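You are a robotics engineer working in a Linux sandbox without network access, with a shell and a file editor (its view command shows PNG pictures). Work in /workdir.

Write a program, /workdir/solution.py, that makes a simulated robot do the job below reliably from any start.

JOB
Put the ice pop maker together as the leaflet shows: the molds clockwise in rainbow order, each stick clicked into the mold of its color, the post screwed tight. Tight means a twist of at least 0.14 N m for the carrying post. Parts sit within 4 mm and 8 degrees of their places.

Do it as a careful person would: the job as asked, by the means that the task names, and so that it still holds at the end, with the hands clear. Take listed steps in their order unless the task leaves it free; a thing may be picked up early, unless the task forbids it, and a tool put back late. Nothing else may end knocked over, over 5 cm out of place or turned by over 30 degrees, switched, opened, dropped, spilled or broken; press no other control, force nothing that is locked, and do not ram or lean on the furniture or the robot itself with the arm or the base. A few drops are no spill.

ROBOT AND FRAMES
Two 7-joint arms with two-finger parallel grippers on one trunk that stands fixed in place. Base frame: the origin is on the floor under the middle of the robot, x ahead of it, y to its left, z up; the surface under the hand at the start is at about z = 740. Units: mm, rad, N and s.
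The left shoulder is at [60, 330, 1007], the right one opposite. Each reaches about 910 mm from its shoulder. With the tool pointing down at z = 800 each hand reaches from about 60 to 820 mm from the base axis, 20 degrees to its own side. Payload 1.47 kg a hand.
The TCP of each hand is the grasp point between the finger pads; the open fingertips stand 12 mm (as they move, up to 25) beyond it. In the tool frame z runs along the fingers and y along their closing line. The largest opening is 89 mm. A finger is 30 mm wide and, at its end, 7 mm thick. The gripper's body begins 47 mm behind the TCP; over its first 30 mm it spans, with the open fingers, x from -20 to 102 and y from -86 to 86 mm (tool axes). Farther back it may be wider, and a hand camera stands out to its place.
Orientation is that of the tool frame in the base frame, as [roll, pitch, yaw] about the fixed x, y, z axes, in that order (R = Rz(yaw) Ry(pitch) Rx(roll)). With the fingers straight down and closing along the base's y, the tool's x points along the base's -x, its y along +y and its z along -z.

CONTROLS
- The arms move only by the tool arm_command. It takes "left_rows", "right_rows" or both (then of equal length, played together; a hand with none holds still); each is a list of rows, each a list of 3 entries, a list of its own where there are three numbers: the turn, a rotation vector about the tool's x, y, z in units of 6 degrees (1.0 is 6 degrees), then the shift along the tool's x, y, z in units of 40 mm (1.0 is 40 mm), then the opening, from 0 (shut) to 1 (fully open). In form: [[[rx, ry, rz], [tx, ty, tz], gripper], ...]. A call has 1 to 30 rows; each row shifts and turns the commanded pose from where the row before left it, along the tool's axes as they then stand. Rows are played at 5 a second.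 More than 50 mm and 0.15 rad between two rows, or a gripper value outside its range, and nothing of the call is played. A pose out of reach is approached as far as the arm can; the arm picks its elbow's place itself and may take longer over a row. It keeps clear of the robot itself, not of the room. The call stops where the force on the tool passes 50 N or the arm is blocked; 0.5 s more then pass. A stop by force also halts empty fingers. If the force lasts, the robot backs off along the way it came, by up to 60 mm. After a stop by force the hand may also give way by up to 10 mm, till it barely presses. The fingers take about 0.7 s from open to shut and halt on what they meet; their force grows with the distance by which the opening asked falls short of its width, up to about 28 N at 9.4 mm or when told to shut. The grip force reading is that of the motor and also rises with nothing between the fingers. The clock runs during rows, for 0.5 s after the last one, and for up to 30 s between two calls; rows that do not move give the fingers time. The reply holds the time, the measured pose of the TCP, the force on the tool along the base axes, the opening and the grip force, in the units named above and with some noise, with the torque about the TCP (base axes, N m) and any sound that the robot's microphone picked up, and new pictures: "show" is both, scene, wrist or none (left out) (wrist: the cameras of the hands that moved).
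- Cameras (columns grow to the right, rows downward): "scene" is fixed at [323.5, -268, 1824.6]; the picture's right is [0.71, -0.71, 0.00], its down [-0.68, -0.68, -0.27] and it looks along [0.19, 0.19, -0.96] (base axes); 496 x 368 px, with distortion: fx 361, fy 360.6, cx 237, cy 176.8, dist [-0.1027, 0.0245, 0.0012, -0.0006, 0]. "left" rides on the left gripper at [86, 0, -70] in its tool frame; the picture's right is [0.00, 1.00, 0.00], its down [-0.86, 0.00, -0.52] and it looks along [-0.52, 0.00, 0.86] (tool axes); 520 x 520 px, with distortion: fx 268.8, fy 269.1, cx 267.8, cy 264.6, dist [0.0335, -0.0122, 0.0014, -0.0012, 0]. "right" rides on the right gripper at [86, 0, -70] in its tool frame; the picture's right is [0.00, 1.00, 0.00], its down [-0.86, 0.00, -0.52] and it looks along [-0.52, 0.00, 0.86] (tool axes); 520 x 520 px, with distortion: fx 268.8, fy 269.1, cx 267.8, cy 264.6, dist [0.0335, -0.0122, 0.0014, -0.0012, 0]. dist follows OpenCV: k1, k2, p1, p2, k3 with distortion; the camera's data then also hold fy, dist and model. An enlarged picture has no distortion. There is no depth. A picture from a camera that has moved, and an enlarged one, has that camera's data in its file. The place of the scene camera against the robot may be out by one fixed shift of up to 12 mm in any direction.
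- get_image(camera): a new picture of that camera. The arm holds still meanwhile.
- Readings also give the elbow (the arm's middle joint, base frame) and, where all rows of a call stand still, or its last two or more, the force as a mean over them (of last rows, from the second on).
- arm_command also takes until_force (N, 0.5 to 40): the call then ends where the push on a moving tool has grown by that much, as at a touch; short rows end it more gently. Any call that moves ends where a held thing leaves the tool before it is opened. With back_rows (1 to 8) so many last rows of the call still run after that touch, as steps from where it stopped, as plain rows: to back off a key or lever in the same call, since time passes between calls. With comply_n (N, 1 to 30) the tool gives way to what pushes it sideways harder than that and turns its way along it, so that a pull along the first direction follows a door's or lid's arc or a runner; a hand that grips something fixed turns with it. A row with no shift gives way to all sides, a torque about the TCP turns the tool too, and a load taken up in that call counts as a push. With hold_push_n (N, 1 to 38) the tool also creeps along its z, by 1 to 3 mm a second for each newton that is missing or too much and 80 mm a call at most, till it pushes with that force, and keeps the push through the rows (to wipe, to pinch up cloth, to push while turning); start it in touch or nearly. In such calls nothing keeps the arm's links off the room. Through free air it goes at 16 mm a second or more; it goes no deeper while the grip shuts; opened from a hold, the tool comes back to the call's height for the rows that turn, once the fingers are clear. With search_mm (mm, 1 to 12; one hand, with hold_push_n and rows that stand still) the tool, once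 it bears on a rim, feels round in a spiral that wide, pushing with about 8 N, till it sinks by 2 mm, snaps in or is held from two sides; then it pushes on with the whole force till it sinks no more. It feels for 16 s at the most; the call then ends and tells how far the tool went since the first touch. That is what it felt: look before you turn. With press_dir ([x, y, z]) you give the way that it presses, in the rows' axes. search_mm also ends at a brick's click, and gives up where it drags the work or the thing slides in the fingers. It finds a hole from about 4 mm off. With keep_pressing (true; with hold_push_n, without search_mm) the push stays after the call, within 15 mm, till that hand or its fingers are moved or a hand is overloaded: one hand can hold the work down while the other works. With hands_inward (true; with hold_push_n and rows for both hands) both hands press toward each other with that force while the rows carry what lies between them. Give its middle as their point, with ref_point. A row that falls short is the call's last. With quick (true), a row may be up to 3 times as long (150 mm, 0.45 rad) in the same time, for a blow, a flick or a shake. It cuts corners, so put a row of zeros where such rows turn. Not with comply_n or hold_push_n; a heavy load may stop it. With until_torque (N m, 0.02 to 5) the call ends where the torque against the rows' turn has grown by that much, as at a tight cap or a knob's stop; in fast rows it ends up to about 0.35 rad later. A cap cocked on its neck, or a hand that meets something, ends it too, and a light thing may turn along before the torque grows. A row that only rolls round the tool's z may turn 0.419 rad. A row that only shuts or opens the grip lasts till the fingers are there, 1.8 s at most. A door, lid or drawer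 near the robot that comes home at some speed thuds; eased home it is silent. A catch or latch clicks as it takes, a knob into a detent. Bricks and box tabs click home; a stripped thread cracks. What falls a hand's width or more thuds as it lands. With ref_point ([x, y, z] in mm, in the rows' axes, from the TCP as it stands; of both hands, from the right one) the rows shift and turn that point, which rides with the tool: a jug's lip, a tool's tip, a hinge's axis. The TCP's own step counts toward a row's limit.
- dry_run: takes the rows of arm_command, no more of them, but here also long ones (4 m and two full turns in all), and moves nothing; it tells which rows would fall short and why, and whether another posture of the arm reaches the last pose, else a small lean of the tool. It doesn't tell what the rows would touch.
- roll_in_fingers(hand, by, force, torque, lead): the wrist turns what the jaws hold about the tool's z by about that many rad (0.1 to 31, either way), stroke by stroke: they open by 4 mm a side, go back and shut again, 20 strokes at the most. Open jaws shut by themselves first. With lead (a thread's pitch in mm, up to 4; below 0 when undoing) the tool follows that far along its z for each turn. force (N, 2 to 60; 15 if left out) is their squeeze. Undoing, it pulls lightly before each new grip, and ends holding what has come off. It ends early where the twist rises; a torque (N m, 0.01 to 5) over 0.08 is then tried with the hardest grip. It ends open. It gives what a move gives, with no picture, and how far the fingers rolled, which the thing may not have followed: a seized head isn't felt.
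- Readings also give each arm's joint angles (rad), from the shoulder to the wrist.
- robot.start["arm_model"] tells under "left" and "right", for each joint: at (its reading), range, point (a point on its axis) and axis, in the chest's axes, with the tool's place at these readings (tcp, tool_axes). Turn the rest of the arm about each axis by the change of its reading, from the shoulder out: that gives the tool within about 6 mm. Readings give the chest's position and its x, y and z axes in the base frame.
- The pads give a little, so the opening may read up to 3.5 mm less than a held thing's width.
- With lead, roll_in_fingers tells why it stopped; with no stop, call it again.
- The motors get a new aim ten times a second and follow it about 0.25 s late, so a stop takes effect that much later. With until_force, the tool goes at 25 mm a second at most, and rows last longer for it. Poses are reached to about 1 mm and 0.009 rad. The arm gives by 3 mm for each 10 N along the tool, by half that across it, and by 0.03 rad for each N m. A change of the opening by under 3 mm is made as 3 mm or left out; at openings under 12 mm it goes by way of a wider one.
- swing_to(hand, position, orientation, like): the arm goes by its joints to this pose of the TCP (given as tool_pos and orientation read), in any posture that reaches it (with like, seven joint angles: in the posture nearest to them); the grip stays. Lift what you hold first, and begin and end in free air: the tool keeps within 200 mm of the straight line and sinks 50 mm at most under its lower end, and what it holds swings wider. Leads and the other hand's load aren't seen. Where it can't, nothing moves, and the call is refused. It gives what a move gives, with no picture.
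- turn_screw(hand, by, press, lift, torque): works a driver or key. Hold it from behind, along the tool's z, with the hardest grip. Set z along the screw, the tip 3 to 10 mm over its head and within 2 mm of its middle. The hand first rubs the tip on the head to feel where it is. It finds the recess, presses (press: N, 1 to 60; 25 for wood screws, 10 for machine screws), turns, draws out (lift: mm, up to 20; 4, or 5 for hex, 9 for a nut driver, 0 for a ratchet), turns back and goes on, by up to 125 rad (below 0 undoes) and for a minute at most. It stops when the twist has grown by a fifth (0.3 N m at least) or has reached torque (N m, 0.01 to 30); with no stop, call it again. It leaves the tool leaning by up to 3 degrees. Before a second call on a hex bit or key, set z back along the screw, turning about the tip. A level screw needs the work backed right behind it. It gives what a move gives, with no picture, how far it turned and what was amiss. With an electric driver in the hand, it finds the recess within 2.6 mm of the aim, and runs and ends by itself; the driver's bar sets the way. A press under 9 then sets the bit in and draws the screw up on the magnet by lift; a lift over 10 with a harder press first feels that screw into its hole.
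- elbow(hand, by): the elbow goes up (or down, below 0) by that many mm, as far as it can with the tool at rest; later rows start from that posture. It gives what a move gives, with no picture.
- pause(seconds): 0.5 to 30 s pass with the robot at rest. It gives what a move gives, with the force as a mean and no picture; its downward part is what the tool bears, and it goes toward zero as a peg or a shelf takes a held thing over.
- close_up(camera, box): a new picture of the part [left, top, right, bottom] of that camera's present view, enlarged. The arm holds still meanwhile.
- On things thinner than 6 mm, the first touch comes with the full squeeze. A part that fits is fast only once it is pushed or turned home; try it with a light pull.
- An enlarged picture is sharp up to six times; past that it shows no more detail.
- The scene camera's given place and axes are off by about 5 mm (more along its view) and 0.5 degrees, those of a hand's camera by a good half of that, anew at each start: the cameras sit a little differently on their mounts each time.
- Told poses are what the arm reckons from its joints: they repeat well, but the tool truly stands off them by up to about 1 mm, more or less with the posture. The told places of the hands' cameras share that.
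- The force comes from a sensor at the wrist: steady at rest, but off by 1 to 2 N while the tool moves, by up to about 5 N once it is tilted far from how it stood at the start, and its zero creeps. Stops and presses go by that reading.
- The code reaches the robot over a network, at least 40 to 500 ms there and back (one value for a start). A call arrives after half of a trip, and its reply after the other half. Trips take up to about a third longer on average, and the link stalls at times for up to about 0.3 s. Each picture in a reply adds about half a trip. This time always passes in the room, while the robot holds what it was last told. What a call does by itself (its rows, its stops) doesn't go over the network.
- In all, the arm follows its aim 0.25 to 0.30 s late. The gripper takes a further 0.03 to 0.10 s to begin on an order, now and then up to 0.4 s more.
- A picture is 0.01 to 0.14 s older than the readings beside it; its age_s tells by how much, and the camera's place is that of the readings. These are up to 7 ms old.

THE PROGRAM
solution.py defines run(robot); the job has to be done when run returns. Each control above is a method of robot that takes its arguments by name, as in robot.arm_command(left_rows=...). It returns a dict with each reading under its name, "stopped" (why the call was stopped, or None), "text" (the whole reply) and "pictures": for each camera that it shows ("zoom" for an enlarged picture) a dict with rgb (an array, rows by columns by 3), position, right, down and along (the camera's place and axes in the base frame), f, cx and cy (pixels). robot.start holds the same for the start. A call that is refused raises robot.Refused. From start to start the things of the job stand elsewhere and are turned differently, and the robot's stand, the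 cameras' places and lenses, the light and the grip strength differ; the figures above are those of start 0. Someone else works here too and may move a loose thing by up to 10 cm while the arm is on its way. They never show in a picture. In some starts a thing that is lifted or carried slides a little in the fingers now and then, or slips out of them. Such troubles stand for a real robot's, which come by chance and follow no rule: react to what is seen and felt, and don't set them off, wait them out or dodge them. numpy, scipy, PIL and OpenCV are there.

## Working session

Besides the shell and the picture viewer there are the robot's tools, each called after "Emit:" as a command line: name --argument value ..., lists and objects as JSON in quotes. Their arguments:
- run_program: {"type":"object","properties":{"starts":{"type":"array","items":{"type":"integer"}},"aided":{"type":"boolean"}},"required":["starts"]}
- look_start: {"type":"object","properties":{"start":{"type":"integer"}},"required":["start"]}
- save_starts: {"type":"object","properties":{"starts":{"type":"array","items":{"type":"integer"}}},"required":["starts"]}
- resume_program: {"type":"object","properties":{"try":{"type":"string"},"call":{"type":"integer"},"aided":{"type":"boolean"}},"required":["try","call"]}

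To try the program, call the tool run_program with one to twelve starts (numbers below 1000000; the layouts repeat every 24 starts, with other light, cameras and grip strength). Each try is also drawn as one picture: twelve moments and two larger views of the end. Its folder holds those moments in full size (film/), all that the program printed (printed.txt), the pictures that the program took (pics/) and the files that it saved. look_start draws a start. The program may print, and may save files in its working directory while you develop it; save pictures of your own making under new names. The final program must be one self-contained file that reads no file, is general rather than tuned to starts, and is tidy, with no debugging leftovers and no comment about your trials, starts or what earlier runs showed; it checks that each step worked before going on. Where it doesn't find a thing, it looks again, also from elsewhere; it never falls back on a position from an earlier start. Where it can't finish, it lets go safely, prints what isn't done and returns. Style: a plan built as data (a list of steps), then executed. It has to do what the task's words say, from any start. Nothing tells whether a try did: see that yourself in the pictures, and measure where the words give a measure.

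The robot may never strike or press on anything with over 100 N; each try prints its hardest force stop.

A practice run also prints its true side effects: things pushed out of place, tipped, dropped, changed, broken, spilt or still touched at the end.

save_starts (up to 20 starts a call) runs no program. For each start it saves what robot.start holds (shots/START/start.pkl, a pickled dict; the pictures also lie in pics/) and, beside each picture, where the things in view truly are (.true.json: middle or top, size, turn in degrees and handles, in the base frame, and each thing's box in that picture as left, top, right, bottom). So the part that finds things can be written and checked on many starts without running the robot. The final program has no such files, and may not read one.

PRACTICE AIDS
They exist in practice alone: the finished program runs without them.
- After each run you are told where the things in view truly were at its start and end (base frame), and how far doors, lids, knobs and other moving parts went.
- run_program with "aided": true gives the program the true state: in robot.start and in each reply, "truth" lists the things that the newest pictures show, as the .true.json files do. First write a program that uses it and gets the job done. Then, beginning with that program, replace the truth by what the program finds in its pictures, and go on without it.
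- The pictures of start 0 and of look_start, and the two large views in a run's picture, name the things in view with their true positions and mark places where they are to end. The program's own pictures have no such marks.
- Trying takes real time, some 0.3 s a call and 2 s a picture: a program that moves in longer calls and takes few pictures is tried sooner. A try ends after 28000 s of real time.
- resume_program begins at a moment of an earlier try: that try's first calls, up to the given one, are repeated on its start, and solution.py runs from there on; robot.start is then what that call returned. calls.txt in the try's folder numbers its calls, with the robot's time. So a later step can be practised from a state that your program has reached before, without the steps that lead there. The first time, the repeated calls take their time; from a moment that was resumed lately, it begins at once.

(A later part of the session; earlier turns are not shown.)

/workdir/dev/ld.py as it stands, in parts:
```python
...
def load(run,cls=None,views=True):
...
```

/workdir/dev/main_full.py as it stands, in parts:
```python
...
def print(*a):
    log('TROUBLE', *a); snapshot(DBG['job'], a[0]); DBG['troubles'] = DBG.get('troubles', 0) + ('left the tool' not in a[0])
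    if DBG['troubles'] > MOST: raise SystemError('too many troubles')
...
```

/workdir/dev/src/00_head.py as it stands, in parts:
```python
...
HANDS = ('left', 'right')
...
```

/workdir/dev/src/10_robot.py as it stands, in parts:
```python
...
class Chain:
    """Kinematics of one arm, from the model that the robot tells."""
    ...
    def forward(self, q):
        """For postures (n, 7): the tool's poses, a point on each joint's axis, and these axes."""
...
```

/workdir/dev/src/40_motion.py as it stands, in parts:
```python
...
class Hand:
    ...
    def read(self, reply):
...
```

View /workdir/v/x.png

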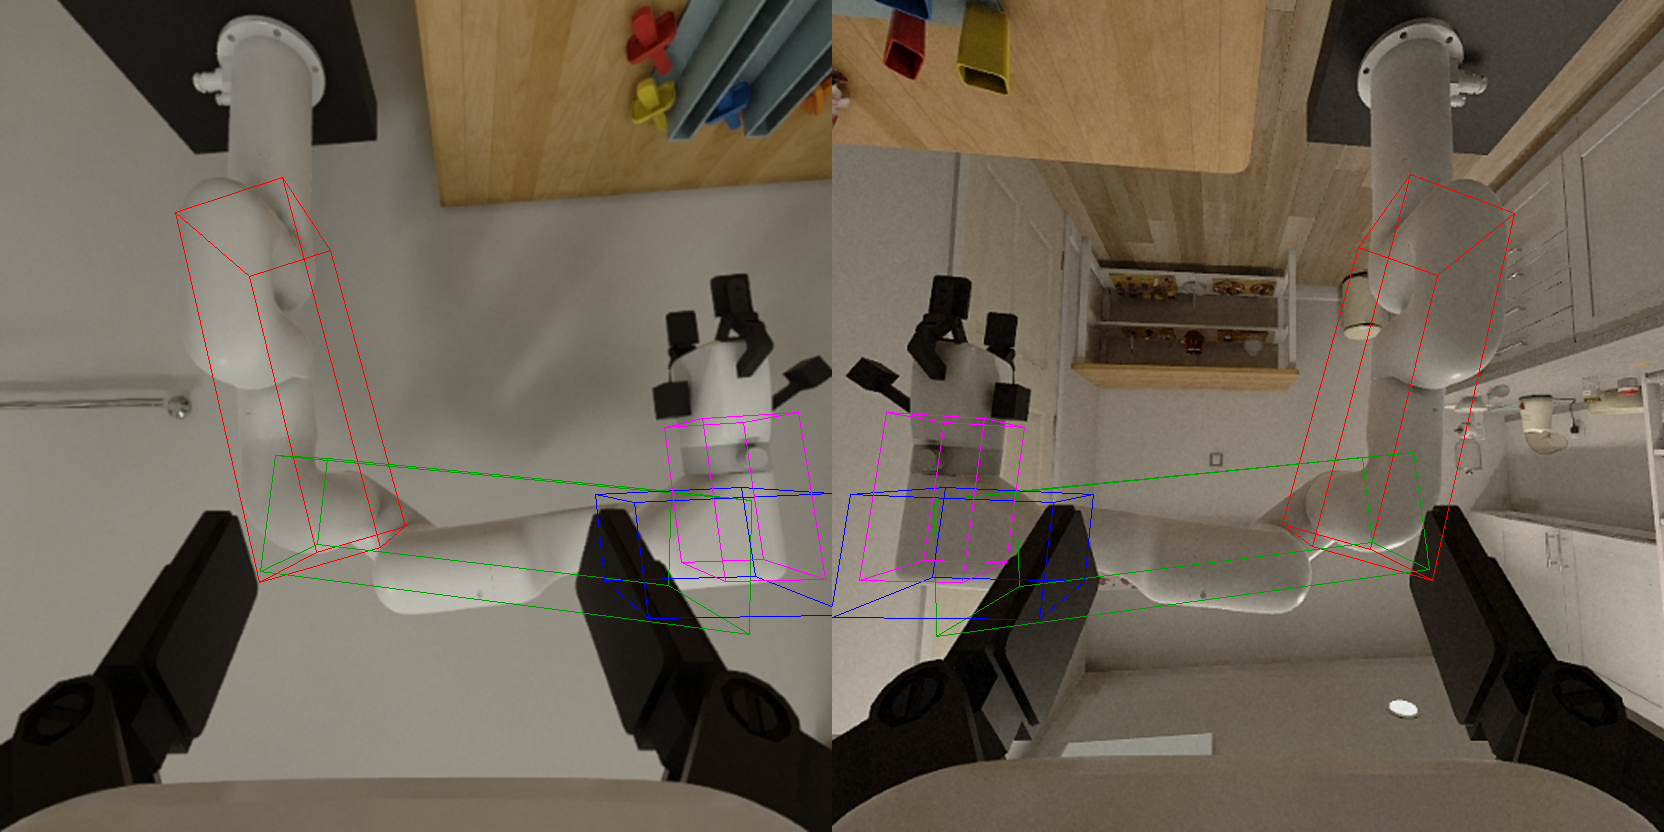

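View /workdir/v/y.png

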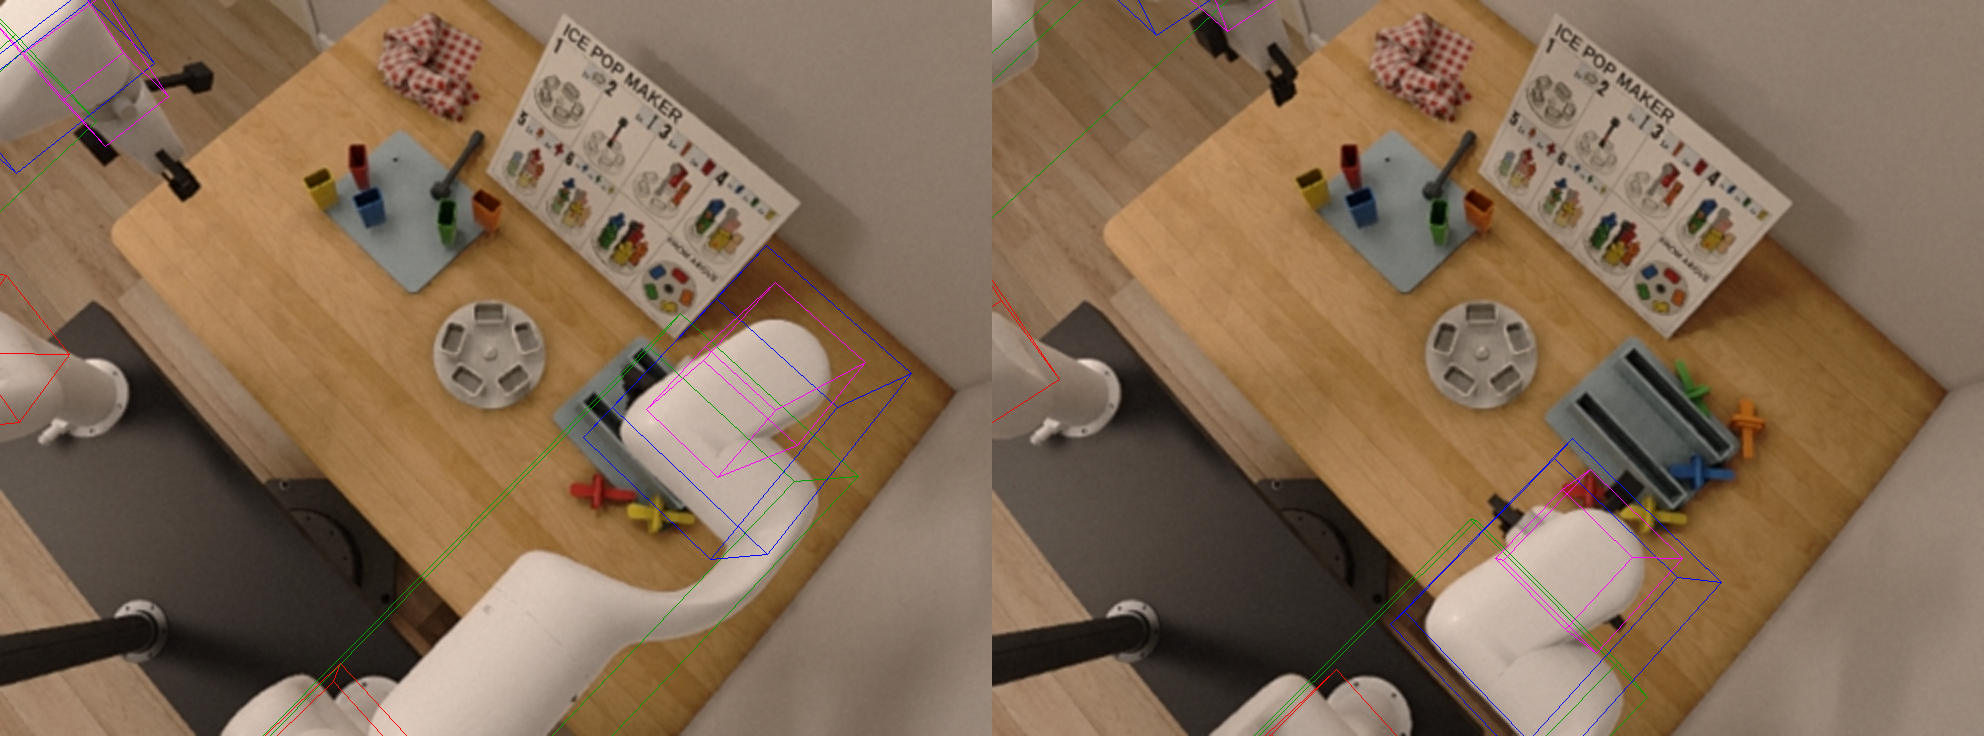

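```bash
cd /workdir && python3 -c "
import cv2,numpy as np
a=[cv2.imread('v/arm%d.png'%k) for k in range(8)]
cv2.imwrite('v/x.png',np.hstack([a[3],a[0][:,:,:].copy()[:,:,:] if 0 else cv2.resize(a[0],(1121,832))]))
"
cat > dev/e1.py <<'EOF'
exec(open('dev/ld.py').read())
out,start=pickle.load(open('runs/022_start0/arm.pkl','rb'))
np.set_printoptions(precision=2)
for h in HANDS:
    c=Chain(start,h)
    T,p,a=c.forward(np.array([0,0,0,np.pi/2,0,np.pi/2,0]))
    print(h); print(np.hstack([p[0].round(),a[0]])); print(T[0])
EOF
python3 dev/e1.py
```

```text
left
[[  60.  330. 1007.    0.    0.   -1.]
 [  60.  330. 1007.   -0.    1.    0.]
 [  60.  330. 1300.    0.    0.   -1.]
 [ 112.  330. 1300.   -0.    1.    0.]
 [ 455.  330. 1378.   -1.   -0.   -0.]
 [ 455.  330. 1378.   -0.    1.    0.]
 [ 531.  330. 1281.   -0.   -0.    1.]]
[[   1.      0.      0.    530.7 ]
 [   0.     -1.      0.    330.23]
 [   0.     -0.     -1.   1130.83]
 [   0.      0.      0.      1.  ]]
right
[[  60. -330. 1007.    0.    0.    1.]
 [  60. -330. 1007.   -0.    1.    0.]
 [  60. -330. 1300.    0.   -0.    1.]
 [ 113. -330. 1300.   -0.    1.   -0.]
 [ 455. -330. 1377.    1.    0.   -0.]
 [ 455. -330. 1377.   -0.    1.   -0.]
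 [ 531. -330. 1280.   -0.   -0.   -1.]]
[[   1.      0.     -0.    531.12]
 [   0.     -1.     -0.   -329.92]
 [  -0.      0.     -1.   1130.73]
 [   0.      0.      0.      1.  ]]
```

View /workdir/v/x.png

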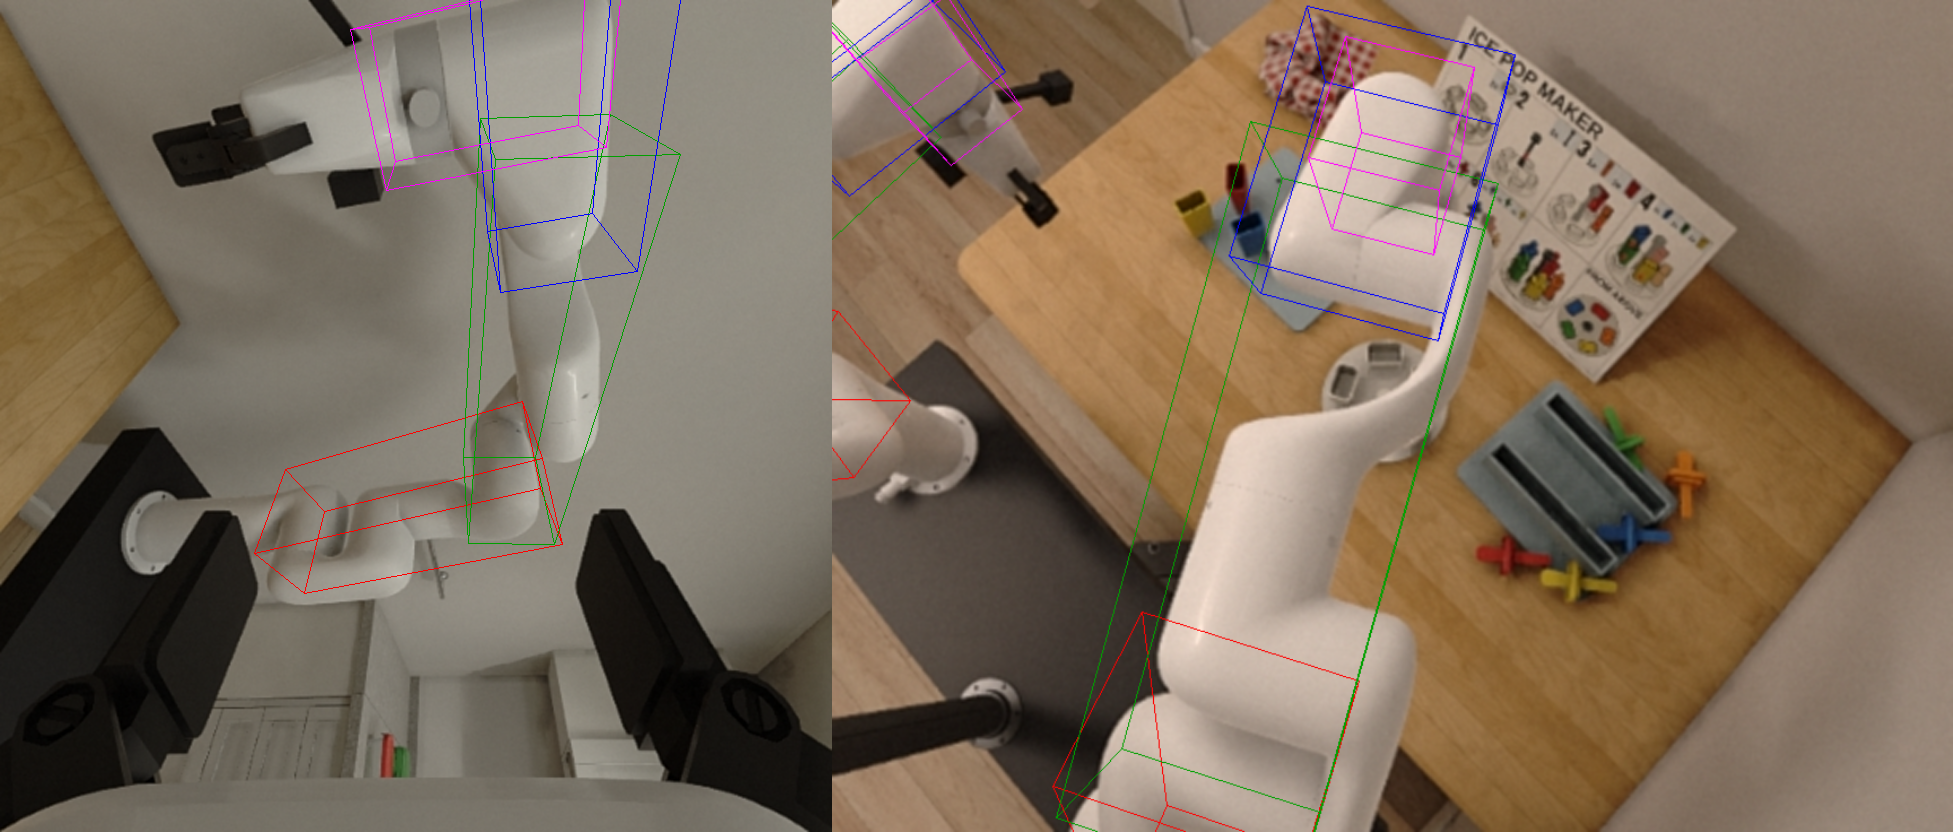

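```bash
cd /workdir && cat dev/src/50_finding.py && cat dev/ed.py
```

```text
# ---------------------------------------------------------------- finding the things

POOR, FAIR, GOOD = 0.27, 0.36, 0.6  # grades of a fit's support
SLIPS = ([shift(x, 0, z) @ turn('y', a) for x, z in ((0, 0), (9, 0), (-9, 0), (0, 9))
          for a in (0, 0.15, -0.15, 0.35, -0.35, 0.6, -0.6)] + [turn(axis, a) for axis in 'xz' for a in (0.35, -0.35)])


class Finder(Bench):
    """Finds the things and keeps track of them."""

    def __init__(self, robot):
        super().__init__(robot)
        self.overviews = []

    def scan(self, hand, count):
        """Pictures of the hand's half of the table, from other places than before."""
        self.park(hand.other)
        points = np.array([(x, hand.side * y, TABLE_Z + 20) for x in range(390, 920, 65) for y in range(-30, 570, 65)])
        aims = [np.array([x, hand.side * y, TABLE_Z]) for x in (500, 720) for y in (130, 380)]
        for _ in range(count):
            self.go_to_view(hand, points, 400, self.overviews, self.troughs + self.leaflet, aims)
            self.overviews = self.overviews[-7:] + [self.look(hand)]
        return self.overviews[-count:]

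    def adjust_camera(self, hand):
        """Learns from views of the stand how the camera sits and what white is to it."""
        stand, views = self.stand, []
        self.park(hand.other)
        ring = placed(stand.pose, circle(95, 20, 12))
        for distance in (330, 260, 330, 260, 290):
            if self.find_view(hand, ring, distance, views, Boxes(), rolled=0.7):
                views.append(self.look(hand, ring))
        if len(views) < 3:
            raise Trouble(f'the {hand.name} camera cannot get round the stand')
        middle = placed(stand.pose, circle(30, POCKET_FLOOR))
        hand.eye.white = np.mean([np.median(sample(v.tint, v.project(middle)[0][None])[0], 0) for v in views], 0)
        for view in views + self.overviews:
            view.cues.clear()
        screens = self.screens(stand)
        score, T = find_stand(views, screens)
        T = refine(views, STAND, 'white', T, screens, (6, 4, 3, 2, 1.5), ON_TABLE, eye=hand.eye)
        if support(views, STAND, 'white', T, screens) < 0.5:
            hand.eye.mount = np.eye(4)
            raise Trouble('the stand is not seen clearly')
        self.note_stand(max((T @ turn('z', k * 2 * np.pi / 5) for k in range(5)), key=lambda S: S[0, 1]))

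    def find_furniture(self, views):
        """Notes the walls, the boards, the leaflet and the cloth. Gives the boards' poses and the poorest support."""
        far, right = find_table(views)
        (rack_score, rack), (board_score, board) = find_boards(views, Boxes())
        leaflet_score, leaflet = find_leaflet(views, self.stand.boxes.grown(6), far, right)
        self.plates = BOARD.boxes.at(rack) + BOARD.boxes.at(board)
        self.troughs, self.pegs, self.leaflet = TROUGHS.at(rack), PEGS.at(board), LEAFLET.boxes.at(leaflet)
        self.cloth = find_cloth(views, self.leaflet)
        return rack, board, min(rack_score, board_score, leaflet_score), far, right

    def survey(self):
        """Finds the stand, the furniture and the loose parts."""
        views = joined(self.scan(hand, 4) for hand in self.hands)
        _, self.stand.pose = find_stand(views, Boxes())
        for hand in self.hands[::-1]:
            self.adjust_camera(hand)
        rack, board, score, far, right = self.find_furniture(views)
        if score < POOR:
            views += joined(self.scan(hand, 3) for hand in self.hands)
            rack, board, score, far, right = self.find_furniture(views)
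        self.walls = Boxes.spanning((far, far + 100, -900, 900, 0, 2000), (-500, 1300, right - 100, right, 0, 2000))
        for part in self.molds + self.sticks + [self.post]:
            self.seek(part, views, (rack if part in self.sticks else board)[:3, 3], 300)

    def note_stand(self, T):
        self.stand.pose = T
        for hand in self.hands:
            if hand.held is self.stand:
                hand.grip = inv(T) @ hand.pose
        for part in self.riders():
            part.pose = T @ part.seat

    def seek(self, part, views, near, within):
        """Seeks a loose part in the views and notes its pose if it is found."""
        screens = self.screens(part)
        if part is self.post:
            score, T = find_post(views, screens, near, within)
        else:
            mates = [t.boxes for t in self.parts if t.cue == part.cue and t is not part and t.pose is not None]
            score, T = search(views, part.shape, part.cue, screens, sum(mates, self.leaflet + self.cloth.grown(-8)), near, within)
        if score > FAIR:
            part.pose = T
        return score > FAIR

    def shown(self, thing, view):
        """How well a view bears out the pose that is noted for a thing."""
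        return support([view], thing.shape, thing.cue, thing.pose, self.screens(thing), 2.0)

    def notice_changes(self, view):
        """Follows the loose parts that should be in plain sight, but have been moved."""
        for part in self.parts:
            if part.pose is not None and not part.seated and part not in (self.left.held, self.right.held):
                if view.shows(part.points, self.screens(part)).mean() > 0.7 and self.shown(part, view) < POOR:
                    self.seek(part, [view], part.pose[:3, 3], 140)

    def rediscover(self, part):
        """Seeks a part all over the table, first on the side where it belongs."""
        hand = self.right if part in self.sticks else self.left
        for hand in (hand, hand.other):
            if self.seek(part, self.scan(hand, 3), self.stand.pose[:3, 3], 1000):
                return
        raise Trouble(f'the {part.name} is not to be seen')

    def nearer_hand(self, thing):
        return self.left if thing.pose[1, 3] > 0 else self.right

    def locate(self, part):
        """Looks at a loose part from near by till two views agree well on its pose, or three fairly."""
        taken, views, rivals = [], [], []
        for _ in range(7):
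            if part.pose is None:
                self.rediscover(part)
            hand, screens = self.nearer_hand(part), self.screens(part)
            self.park(hand.other)
            self.go_to_view(hand, part.points, 235, taken, screens)
            taken.append(self.look(hand, placed(shift(*part.pose[:3, 3]), circle(0.7 * part.shape.span, 0, 8))))
            views.append(taken[-1])
            starts = lookalikes(part.pose)[:1 if len(views) == 1 else 2 if part is self.post else 3]
            score, T = settle(views, part.shape, part.cue, starts + rivals, screens, (8, 5, 3, 2, 1.5))
            rivals = [T] if score > FAIR else []
            if rivals:
                part.pose = T
            views = [view for view in views if rivals and self.shown(part, view) > FAIR]
            if len(views) >= (2 if score > GOOD else 3):
                return views
            if score < GOOD and not self.seek(part, [self.look(hand)], part.pose[:3, 3], 160) and not rivals:
                part.pose = None
        raise Trouble(f'the {part.name} is not seen clearly')

    def follow_stand(self, views):
        """Fits the stand anew near where it was. Tells whether it is still about there."""
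        screens = self.screens(self.stand)
        T = refine(views, STAND, 'white', self.stand.pose, screens, (7, 4, 2, 1.5), (10, 10, 0.001, 1e-5, 1e-5, 0.2))
        there = support(views, STAND, 'white', T, screens) > 0.4
        if there:
            self.note_stand(T)
        return there

    def locate_stand(self, hand):
        """Looks at the stand with an empty hand; if it was moved, finds it and tells its pockets by their molds."""
        views = []
        self.park(hand.other)
        for _ in range(5):
            ring = placed(self.stand.pose, circle(95, 30, 12))
            self.go_to_view(hand, ring, 300, views, self.clutter(self.stand, *self.parts))
            views.append(self.look(hand, ring))
            if self.follow_stand(views):
                return views
            views = [self.look(hand)]
            score, T = find_stand(views, self.troughs + self.leaflet)
            molds = [mold for mold in self.molds if mold.seated]
            def likeness(S):
                return sum(support(views, MOLD, m.cue, S @ m.seat, Boxes(), 4.0) for m in molds) - 0.01 * apart(S, self.stand.pose)[1]
            if score > 0.25:
                self.note_stand(max((T @ turn('z', k * 2 * np.pi / 5) for k in range(5)), key=likeness))
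        raise Trouble('the stand is not seen clearly')

    def measure_grip(self, hand, views):
        """Fits the held part's pose in the fingers, where it may have slid or swung. Tells whether it was seen."""
        part, pads = hand.held, hand.pose @ shift(z=tip_reach(hand.width) - 12)
        screens = self.screens(part)

        def fit(slip, leeway):
            start = pads @ slip @ inv(pads) @ part.pose
            T = refine(views, part.shape, part.cue, start, screens, (6, 4, 3, 2, 1.5, 1), leeway, pads)
            return support(views, part.shape, part.cue, T, screens), T
        score, T = fit(np.eye(4), (5, 0.8, 5, 0.03, 0.12, 0.06))
        if score < GOOD:
            fits = [fit(slip, (8, 2, 8, 0.15, 0.15, 0.15)) for slip in SLIPS]
            score, T = max([(score, T)] + [(other - 0.06, U) for other, U in fits], key=lambda found: found[0])
        if score > FAIR:
            part.pose, hand.grip = T, inv(T) @ hand.pose
        return score > FAIR

    def place_for(self, part, views):
        """Where a part is to sit. A stick's place goes with its mold, which has some play in its pocket."""
        if part not in self.sticks:
            return self.stand.pose @ part.seat
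        mold = self.molds[self.sticks.index(part)]
        screens = self.screens(mold)
        T = refine(views, MOLD, mold.cue, mold.pose, screens, (4, 3, 2, 1.5, 1), (2.5, 2.5, 0.2, 0.005, 0.005, 0.1))
        return T @ STICK_IN_MOLD

    def check_seat(self, part, views):
        """Fits a part that was set in, and tells whether it is home. The post is seated as soon as it stands on its stud."""
        place = self.stand.pose @ part.seat
        leeway = (1, 1, 4, 0.03, 0.03, 0.001) if part is self.post else (2, 2, 3, 0.04, 0.04, 0.1)
        T = refine(views, part.shape, part.cue, place, self.screens(part), (6, 4, 2, 1.5), leeway)
        distance, angle = apart(T, place)
        upright = support(views, part.shape, part.cue, T, self.screens(part)) > POOR and angle < 0.16
        part.seated = bool(upright and distance < (10 if part is self.post else 5))
        part.pose = place if part.seated else T
        return part.seated and (T - place)[2, 3] < 4
def sub(path, old, new, count=1):
    s = open(path).read()
    assert s.count(old) >= 1, (path, old[:70])
    assert count != 1 or s.count(old) == 1, ('many', path, old[:70])
    open(path, 'w').write(s.replace(old, new))
def method(path, name, new):
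    """Replace a whole method (4-space indented def) by new text."""
    import re
    s = open(path).read()
    m = re.search(r'^    def %s\(.*?(?=^    def |^    @|^\S|\Z)' % name, s, re.S | re.M)
    assert m, name
    tail = m.group(0)[len(m.group(0).rstrip('\n')):]
    open(path, 'w').write(s[:m.start()] + (new.strip('\n') + tail if new else '') + s[m.end():])
def function(path, name, new):
    import re
    s = open(path).read()
    m = re.search(r'^def %s\(.*?(?=^\S|\Z)' % name, s, re.S | re.M)
    assert m, name
    tail = m.group(0)[len(m.group(0).rstrip('\n')):]
    open(path, 'w').write(s[:m.start()] + (new.strip('\n') + tail if new else '') + s[m.end():])
H, R, S, V, M, F, G, J, P = ['/workdir/dev/src/%s.py' % n for n in ('00_head', '10_robot', '20_shapes', '30_vision', '40_motion', '50_finding', '60_grips', '70_job', '80_plan')]
```

```bash
cd /workdir && cat dev/src/60_grips.py
```

```text
# ---------------------------------------------------------------- ways to hold a thing

class Grip:
    """The tool's pose in a thing's frame, the width between the pads, how poor the hold is, and how far
    from the thing each open finger passes."""

    def __init__(self, tool, width, cost=0.0, play=7.0):
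        self.tool, self.width, self.cost, self.play = tool, width, cost, play

    @property
    def opening(self):
        return max(self.width + 2 * self.play, 13)

    def but(self, cost, play=None):
        return Grip(self.tool, self.width, self.cost + cost, play or self.play)


def clearance(grips, poses, boxes, opened=True, enough=12.0):
    """The gripper's least gap to some boxes, for each grip and its list of tool poses (n, m, 4, 4)."""
    sizes = np.array([grip.opening if opened else grip.width for grip in grips])
    gaps = np.zeros(len(grips))
    for size in np.unique(sizes):
        placings = gripper_boxes(size).at(poses[sizes == size].reshape(-1, 4, 4))
        gaps[sizes == size] = placings.gap(boxes, enough).reshape(-1, poses.shape[1]).min(1)
    return gaps


def tools_of(grips):
    return np.reshape([grip.tool for grip in grips], (-1, 1, 4, 4))


BACK = 70.0
WAY_IN = np.array([shift(z=-back) for back in (0, 22, 46, BACK)])
WAY_UP = np.array([shift(z=up) for up in (25, 50, 75)])
ALL_ROUND = np.arange(-18, 18) * np.pi / 18


def grips_at(spot, width, cost, leans=np.r_[ALL_ROUND, ALL_ROUND + np.pi / 36], depths=(4, 7, 12)):
    """Grips that close along a spot's x axis. With no lean they come from its z; the tips reach `depth` beyond it."""
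    return [Grip(spot @ turn('z', side) @ turn('y', np.pi + lean) @ shift(z=depth - tip_reach(width)), width,
                 cost + 0.04 * max(12 - depth, 0) ** 2)
            for side in (np.pi / 2, -np.pi / 2) for lean in leans for depth in depths]


def spot(z, spin=0.0):
    return shift(z=z) @ turn('z', spin)


def free_of(shape, grips):
    """The grips in which only the pads touch the shape."""
    snug = [grip.but(0, 2.0) for grip in grips]
    gaps = np.minimum(clearance(snug, tools_of(grips), shape.boxes, enough=2), clearance(grips, tools_of(grips) @ WAY_IN, shape.boxes, enough=2))
    return [grip for grip, gap in zip(grips, gaps) if gap > 0.8]


ACROSS = np.pi / 2
GRIPS = {
    MOLD: joined(grips_at(spot(z), 43.6 + z / 14, 0) + grips_at(spot(z, ACROSS), 25.6 + z / 13, 0.3) for z in (32, 12, -8, -27)),
    STICK: joined(grips_at(spot(z, spin), width, cost + 8 * abs(spin)) for spin in (0, 0.25, -0.25)
                  for z, width, cost in ((-23, 14, 0), (-33, 14, 0.4), (36, 20.5, 0.4)))
    + grips_at(spot(9), 51, 1) + grips_at(spot(2), 51, 1, (ACROSS, -ACROSS)) + grips_at(spot(9, ACROSS), 33, 2)
    + grips_at(spot(-26, ACROSS), 3, 1.5) + grips_at(spot(34, ACROSS), 9.4, 1)
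    + joined(grips_at(shift(x, y, 6.5) @ turn('y', ACROSS), 12, 5, depths=(4.5, 7))
             for x, y in [(x, y) for x in (0, 8, -8, 15, -15) for y in (14, -14)] + [(20, 0), (-20, 0)]),
    POST: joined(grips_at(spot(z, spin), width, cost, ALL_ROUND[(np.abs(np.sin(ALL_ROUND)) > 0.7)])
                 for spin in ALL_ROUND[:18] for z, width, cost in ((-25, 14, 1), (0, 14, 0), (22, 14, 0), (62, 31.6, 2))),
    STAND: joined(grips_at(pocket @ shift(0, 3, 27), 50.5, 0, np.linspace(-1.04, 1.04, 21), (10,)) for pocket in POCKETS)}
TOP_GRIPS = {
    MOLD: grips_at(spot(32), 46, 0, (0, 0.1, 0.2, 0.3, -0.1, -0.2, -0.3), (8, 13)),
    STICK: grips_at(spot(36), 20.5, 0, (0,), (20,)) + grips_at(spot(36), 20.5, 1, (0, 0.15, -0.15), (14,)),
    POST: joined(grips_at(spot(62, spin), 31.6, 0, (0,), (12,)) for spin in ALL_ROUND[:18:2])}
GRIPS = {shape: free_of(shape, grips + TOP_GRIPS.get(shape, [])) for shape, grips in GRIPS.items()}
TWINS = {MOLD: (0, np.pi), STICK: (0, np.pi), POST: ALL_ROUND[::3]}
MOST_LEAN = {MOLD: 0.45, STICK: 0.3, POST: 0.2}
HOVER = {MOLD: 70.0, STICK: 65.0, POST: 45.0}
STROKE = 2.1
STROKE_PATH = np.array([turn('z', roll) for roll in np.linspace(0, STROKE, 5)])
SCREWING_ROOM = around(18, 18, 0, 140) + disc(48, 135, 205) + disc(80, 200, 520)


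class Planner(Finder):
    """Chooses how to pick a part up, whether to pass it from hand to hand, and how to set it in."""

    def __init__(self, robot):
        super().__init__(robot)
        self.shunned = []

    def setbacks(self, T):
        """How often a grip near this tool pose has gone wrong."""
        return sum(distance < 15 and angle < 0.4 for distance, angle in (apart(T, U) for U in self.shunned))

    def reachable(self, hand, poses, things):
        """Which lists of poses (n, m, 4, 4) the arm reaches in one posture, with its links clear of the things."""
        q, ok = hand.chain.inverse(poses)
        ok &= hand.chain.links(q).gap(things, 15) > 8
        steady = np.abs(np.diff(q.reshape(len(poses), -1, 7), axis=1)).max((1, 2)) < 1.0
        return ok.reshape(len(poses), -1).all(1) & steady

    def picks(self, hand, thing, extra=Boxes()):
        """The grips by which the hand can take a thing where it is, the best first."""
        tilts = np.arccos(-(thing.pose @ tools_of(GRIPS[thing.shape]))[:, 0, 2, 2].clip(-1, 1))
        grips = [grip.but(3 * tilt ** 2 + cost, play) for grip, tilt in zip(GRIPS[thing.shape], tilts) if tilt < 1.05
                 for play, cost in ((7.0, 0), (3.5, 2))]
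        clutter = self.clutter(thing) + self.walls + hand.other.resting_boxes() + extra
        rise = shift()[None] if thing is self.stand else WAY_UP
        tests = (
            lambda g, T: (clearance(g, T, self.table + self.plates, False), 0.3, 4, 0.8),
            lambda g, T: (clearance(g, T @ WAY_IN, clutter), 1.0, 9, 0.8),
            lambda g, T: (clearance(g, rise @ T, clutter, False), 0.0, 4, 0.3),
            lambda g, T: (clearance(g, T, self.cloth), -99, 6, 0.3),
            lambda g, T: (1.0 * self.reachable(hand, np.hstack([T, T @ WAY_IN[-1], rise[-1] @ T]), clutter + self.table), 0.5, 0, 0))
        for test in tests:
            if grips:
                gaps, least, wanted, price = test(grips, thing.pose @ tools_of(grips))
                grips = [grip.but(price * max(wanted - gap, 0)) for grip, gap in zip(grips, gaps) if gap > least]
        return sorted((grip.but(3 * self.setbacks(thing.pose @ grip.tool)) for grip in grips), key=lambda grip: grip.cost)

    def settings(self, hand, part, grips):
        """The grips in which the hand can set the part in, camera outward, each with the part's turn in its seat."""
        options = [(grip.but(0, 4.0), spin) for grip in grips for spin in TWINS[part.shape]
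                   if -grip.tool[2, 2] > np.cos(MOST_LEAN[part.shape])
                   and (part is self.post or (turn('z', spin) @ grip.tool)[1, 0] > 0.8)]
        if not options:
            return []
        grips = [grip for grip, _ in options]
        tools = np.array([[self.stand.pose @ part.seat @ turn('z', spin) @ grip.tool] for grip, spin in options])
        work = tools @ (STROKE_PATH if part is self.post else shift()[None])
        clutter = self.clutter(part)
        gaps = clearance(grips, np.hstack([work, tools @ WAY_IN[1:], WAY_UP[:2] @ tools]), clutter)
        costs = 0.6 * np.maximum(9 - gaps, 0)
        if hand.other.held is self.stand:
            clutter += hand.other.arm_boxes()
            room = clearance(grips, work, hand.other.arm_boxes(), enough=60)
            gaps, costs = np.minimum(gaps, room), costs + (60 - room) / 10
        ok = self.reachable(hand, np.hstack([shift(z=HOVER[part.shape]) @ tools, work]), clutter + self.walls) & (gaps > 1.0)
        if part is self.post:
            costs += 0.3 * np.abs(hand.chain.inverse(work)[0][:, 6]).reshape(len(work), -1).max(1)
        found = [(grip.but(cost + 12 * (1 - grip.tool[2, 2] ** 2), 6.0), spin)
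                 for (grip, spin), cost, good in zip(options, costs, ok) if good]
        return sorted(found, key=lambda option: option[0].cost)

    def passes(self, giving, grips):
        """The grips that the other hand can take while one holds the part, the best first."""
        if not grips:
            return []
        shut, opened = (gripper_boxes(gap).at(giving.tool) for gap in (giving.width, giving.width + 12))
        leaving = sum((gripper_boxes(giving.width + 12).at(giving.tool @ back) for back in WAY_IN[1:3]), opened)
        gaps = np.minimum(clearance(grips, tools_of(grips) @ WAY_IN, shut), clearance(grips, tools_of(grips), leaving, False))
        return sorted((grip.but(0.5 * max(10 - gap, 0)) for grip, gap in zip(grips, gaps) if gap > 3), key=lambda grip: grip.cost)

    def meeting(self, hand, part, giving, taking):
        """A pose of the part, low over the table, in which one hand can pass it to the other. None if there is none."""
        a, b = giving.tool[:3, 2], taking.tool[:3, 2]
        middle = frame(a + b + 0.01 * taking.tool[:3, 0], hand.side * (a - b) + 1e-6, (giving.tool + taking.tool)[:3, 3] / 2)
        options = [(abs(pitch - 0.3) + abs(roll) + abs(yaw) + (z - 880) / 60 + abs(y) / 300 + abs(x - 500) / 150,
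                    shift(x, y, z) @ turn('z', yaw) @ turn('y', -pitch) @ turn('x', roll) @ frame(-UP, (0, -1, 0)) @ inv(middle))
                   for x in (440, 505, 570) for y in (-130, 0, 130) for z in (880, 940, 1000) for pitch in (0, 0.45, 0.9, 1.35)
                   for roll, yaw in ((0, 0), (0.35, 0), (-0.35, 0), (0, 0.4), (0, -0.4))]
        poses = np.array([H for _, H in sorted(options, key=lambda option: option[0])])
        things = self.obstacles(part) + self.cloth
        for batch in np.array_split(poses, 9):
            for arm, grip in ((hand, giving), (hand.other, taking)):
                tools = batch[:, None] @ grip.tool @ WAY_IN[[0, -1]]
                if len(batch):
                    batch = batch[(clearance([grip] * len(batch), tools, things, enough=30) > 25) & self.reachable(arm, tools, things)]
            for H in batch[part.shape.boxes.at(batch).gap(things) > 25] if len(batch) else ():
                links = [arm.chain.links(arm.chain.inverse(H @ grip.tool)[0]) for arm, grip in ((hand, giving), (hand.other, taking))]
                if links[0].gap(Boxes(links[1].poses[0], links[1].halves), 60)[0] > 50:
                    return H
        return None

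    def route(self, hand, part, giving, passes, endings):
        """The way on from a hold with at most so many passes: its cost, and the next grip and meeting if any."""
        direct = self.settings(hand, part, [Grip(giving.tool, giving.width)])
        if direct:
            return direct[0][0].cost, None
        if hand.other not in endings:
            endings[hand.other] = [grip for grip, _ in self.settings(hand.other, part, TOP_GRIPS[part.shape])]
        for taking in self.passes(giving, endings[hand.other])[:4] if passes else ():
            H = self.meeting(hand, part, giving, taking)
            if H is not None:
                return 6 + taking.cost, (taking, H)
        if passes > 1:
            sideways = [g for g in GRIPS[part.shape] if g.tool[2, 3] < 5 and abs(g.tool[2, 2]) < 0.4 or g.tool[2, 2] > 0.6]
            for taking in self.passes(giving, sideways)[:12]:
                cost, _ = self.route(hand.other, part, taking, 1, endings)
                H = self.meeting(hand, part, giving, taking) if cost < np.inf else None
                if H is not None:
                    return 8 + taking.cost + cost, (taking, H)
        return np.inf, None

    def choose_pick(self, part):
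        """The hand and grip with which the part gets into its seat most easily."""
        options = sorted(((grip, hand) for hand in self.hands for grip in self.picks(hand, part)), key=lambda o: o[0].cost)
        best, endings = (np.inf, None, None), {}
        for hand in self.hands:
            for grip, _ in self.settings(hand, part, [grip for grip, owner in options if owner is hand])[:1]:
                pick = next(g for g, owner in options if g.tool is grip.tool and owner is hand)
                best = min(best, (grip.cost + 2 * (hand is not self.nearer_hand(part)), hand, pick), key=lambda o: o[0])
        for passes, least, tries in ((1, 6, 60), (2, 14, 6)):
            for grip, hand in options[:tries]:
                if grip.cost + least + 1 < best[0]:
                    cost = grip.cost + self.route(hand, part, grip, passes, endings)[0]
                    best = min(best, (cost + 2 * (hand is not self.nearer_hand(part)), hand, grip), key=lambda o: o[0])
        if best[1] is None:
            raise Trouble(f'there is no way to take the {part.name}')
        return best[1:]

    def steadying_grips(self, hand, move=np.eye(4)):
        """The grips on the stand, after a move of it, that leave room to turn the post; first those from the hand's side."""
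        here = self.stand.pose
        self.stand.pose = move @ here
        grips = self.picks(hand, self.stand, SCREWING_ROOM.at(self.stand.pose))
        self.stand.pose = here
        return sorted(grips, key=lambda grip: grip.cost + 3 * max(hand.side * (move @ here @ grip.tool)[1, 2], 0))

    def stand_moves(self):
        """The free moves of the stand over the table, and no move at all; first those that suit both hands best."""
        here = self.stand.pose
        shifts = np.array([np.eye(4)] + [shift(x - here[0, 3], y) for x in range(430, 680, 20) for y in range(-120, 121, 15)])
        things = self.clutter(self.stand, *self.riders())
        body = disc(87, 0, POCKET_TOP, 6).at(here)
        gaps = [body.at(np.eye(4) + share * (shifts - np.eye(4))).gap(things + self.plates + self.cloth, 10)
                for share in np.linspace(0, 1, 9)]
        shifts = shifts[np.min(gaps, axis=0) > min(gaps[0][0] - 0.5, 4)]
        work = np.array([pocket @ frame((0, -0.15, -1), (0, 1, 0), (0, 0, z)) for pocket in POCKETS for z in (95, 200)])
        missed = sum((~hand.chain.inverse(shifts[:, None] @ here @ work)[1]).reshape(len(shifts), -1).sum(1) for hand in self.hands)
        lengths = np.linalg.norm(shifts[:, :3, 3], axis=1)
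        near_edge = np.maximum(485 - (shifts @ here)[:, 0, 3], 0) / 20
        costs = 2 * missed + near_edge + 1.5 * (lengths > 0) + lengths / 150 + (60 - body.at(shifts).gap(things, 60)) / 30
        moves = [(cost + (yaw != 0) * (0.3 if length else 1.5), S @ here @ turn('z', yaw) @ inv(here))
                 for S, cost, length in zip(shifts, costs, lengths) for yaw in (0, 0.35, -0.35)]
        return [move for _, move in sorted(moves, key=lambda option: option[0])[:45]]

    def free_spots(self, hand):
        """Tool poses in which the held part is as low as can be on a bare piece of the table, the best first."""
        part, load = hand.held, hand.tool_boxes()
        turns = [turn('z', yaw) @ turn('y', tilt) @ DOWN @ turn('z', roll) for yaw in ALL_ROUND[::6]
                 for tilt in (0, 0.4, 0.8, 1.1) for roll in ALL_ROUND[::9]]
        turns.append(pose(hand.pose[:3, :3]))
        options = []
        for R in turns:
            low = resting(part.shape, R @ inv(hand.grip), TABLE_Z) @ hand.grip
            low[2, 3] += max(3 - gripper_boxes(hand.gap + 10).at(shift(500) @ low).gap(self.table)[0], 0)
            height = (low @ inv(hand.grip))[2, 3]
            options += [(height + abs(y - hand.side * 200) / 30 + abs(x - 480) / 20, shift(x, y) @ low)
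                        for x in (400, 450, 500, 550) for y in range(-400, 401, 80)]
        tools = np.array([T for _, T in sorted(options, key=lambda option: option[0])])[:, None]
        things = self.clutter(part) + self.plates + self.cloth + self.walls
        tools = tools[load.at(tools[:, 0]).gap(things, 50) > 45]
        return tools[self.reachable(hand, np.hstack([tools, shift(z=60) @ tools]), things), 0] if len(tools) else tools
```

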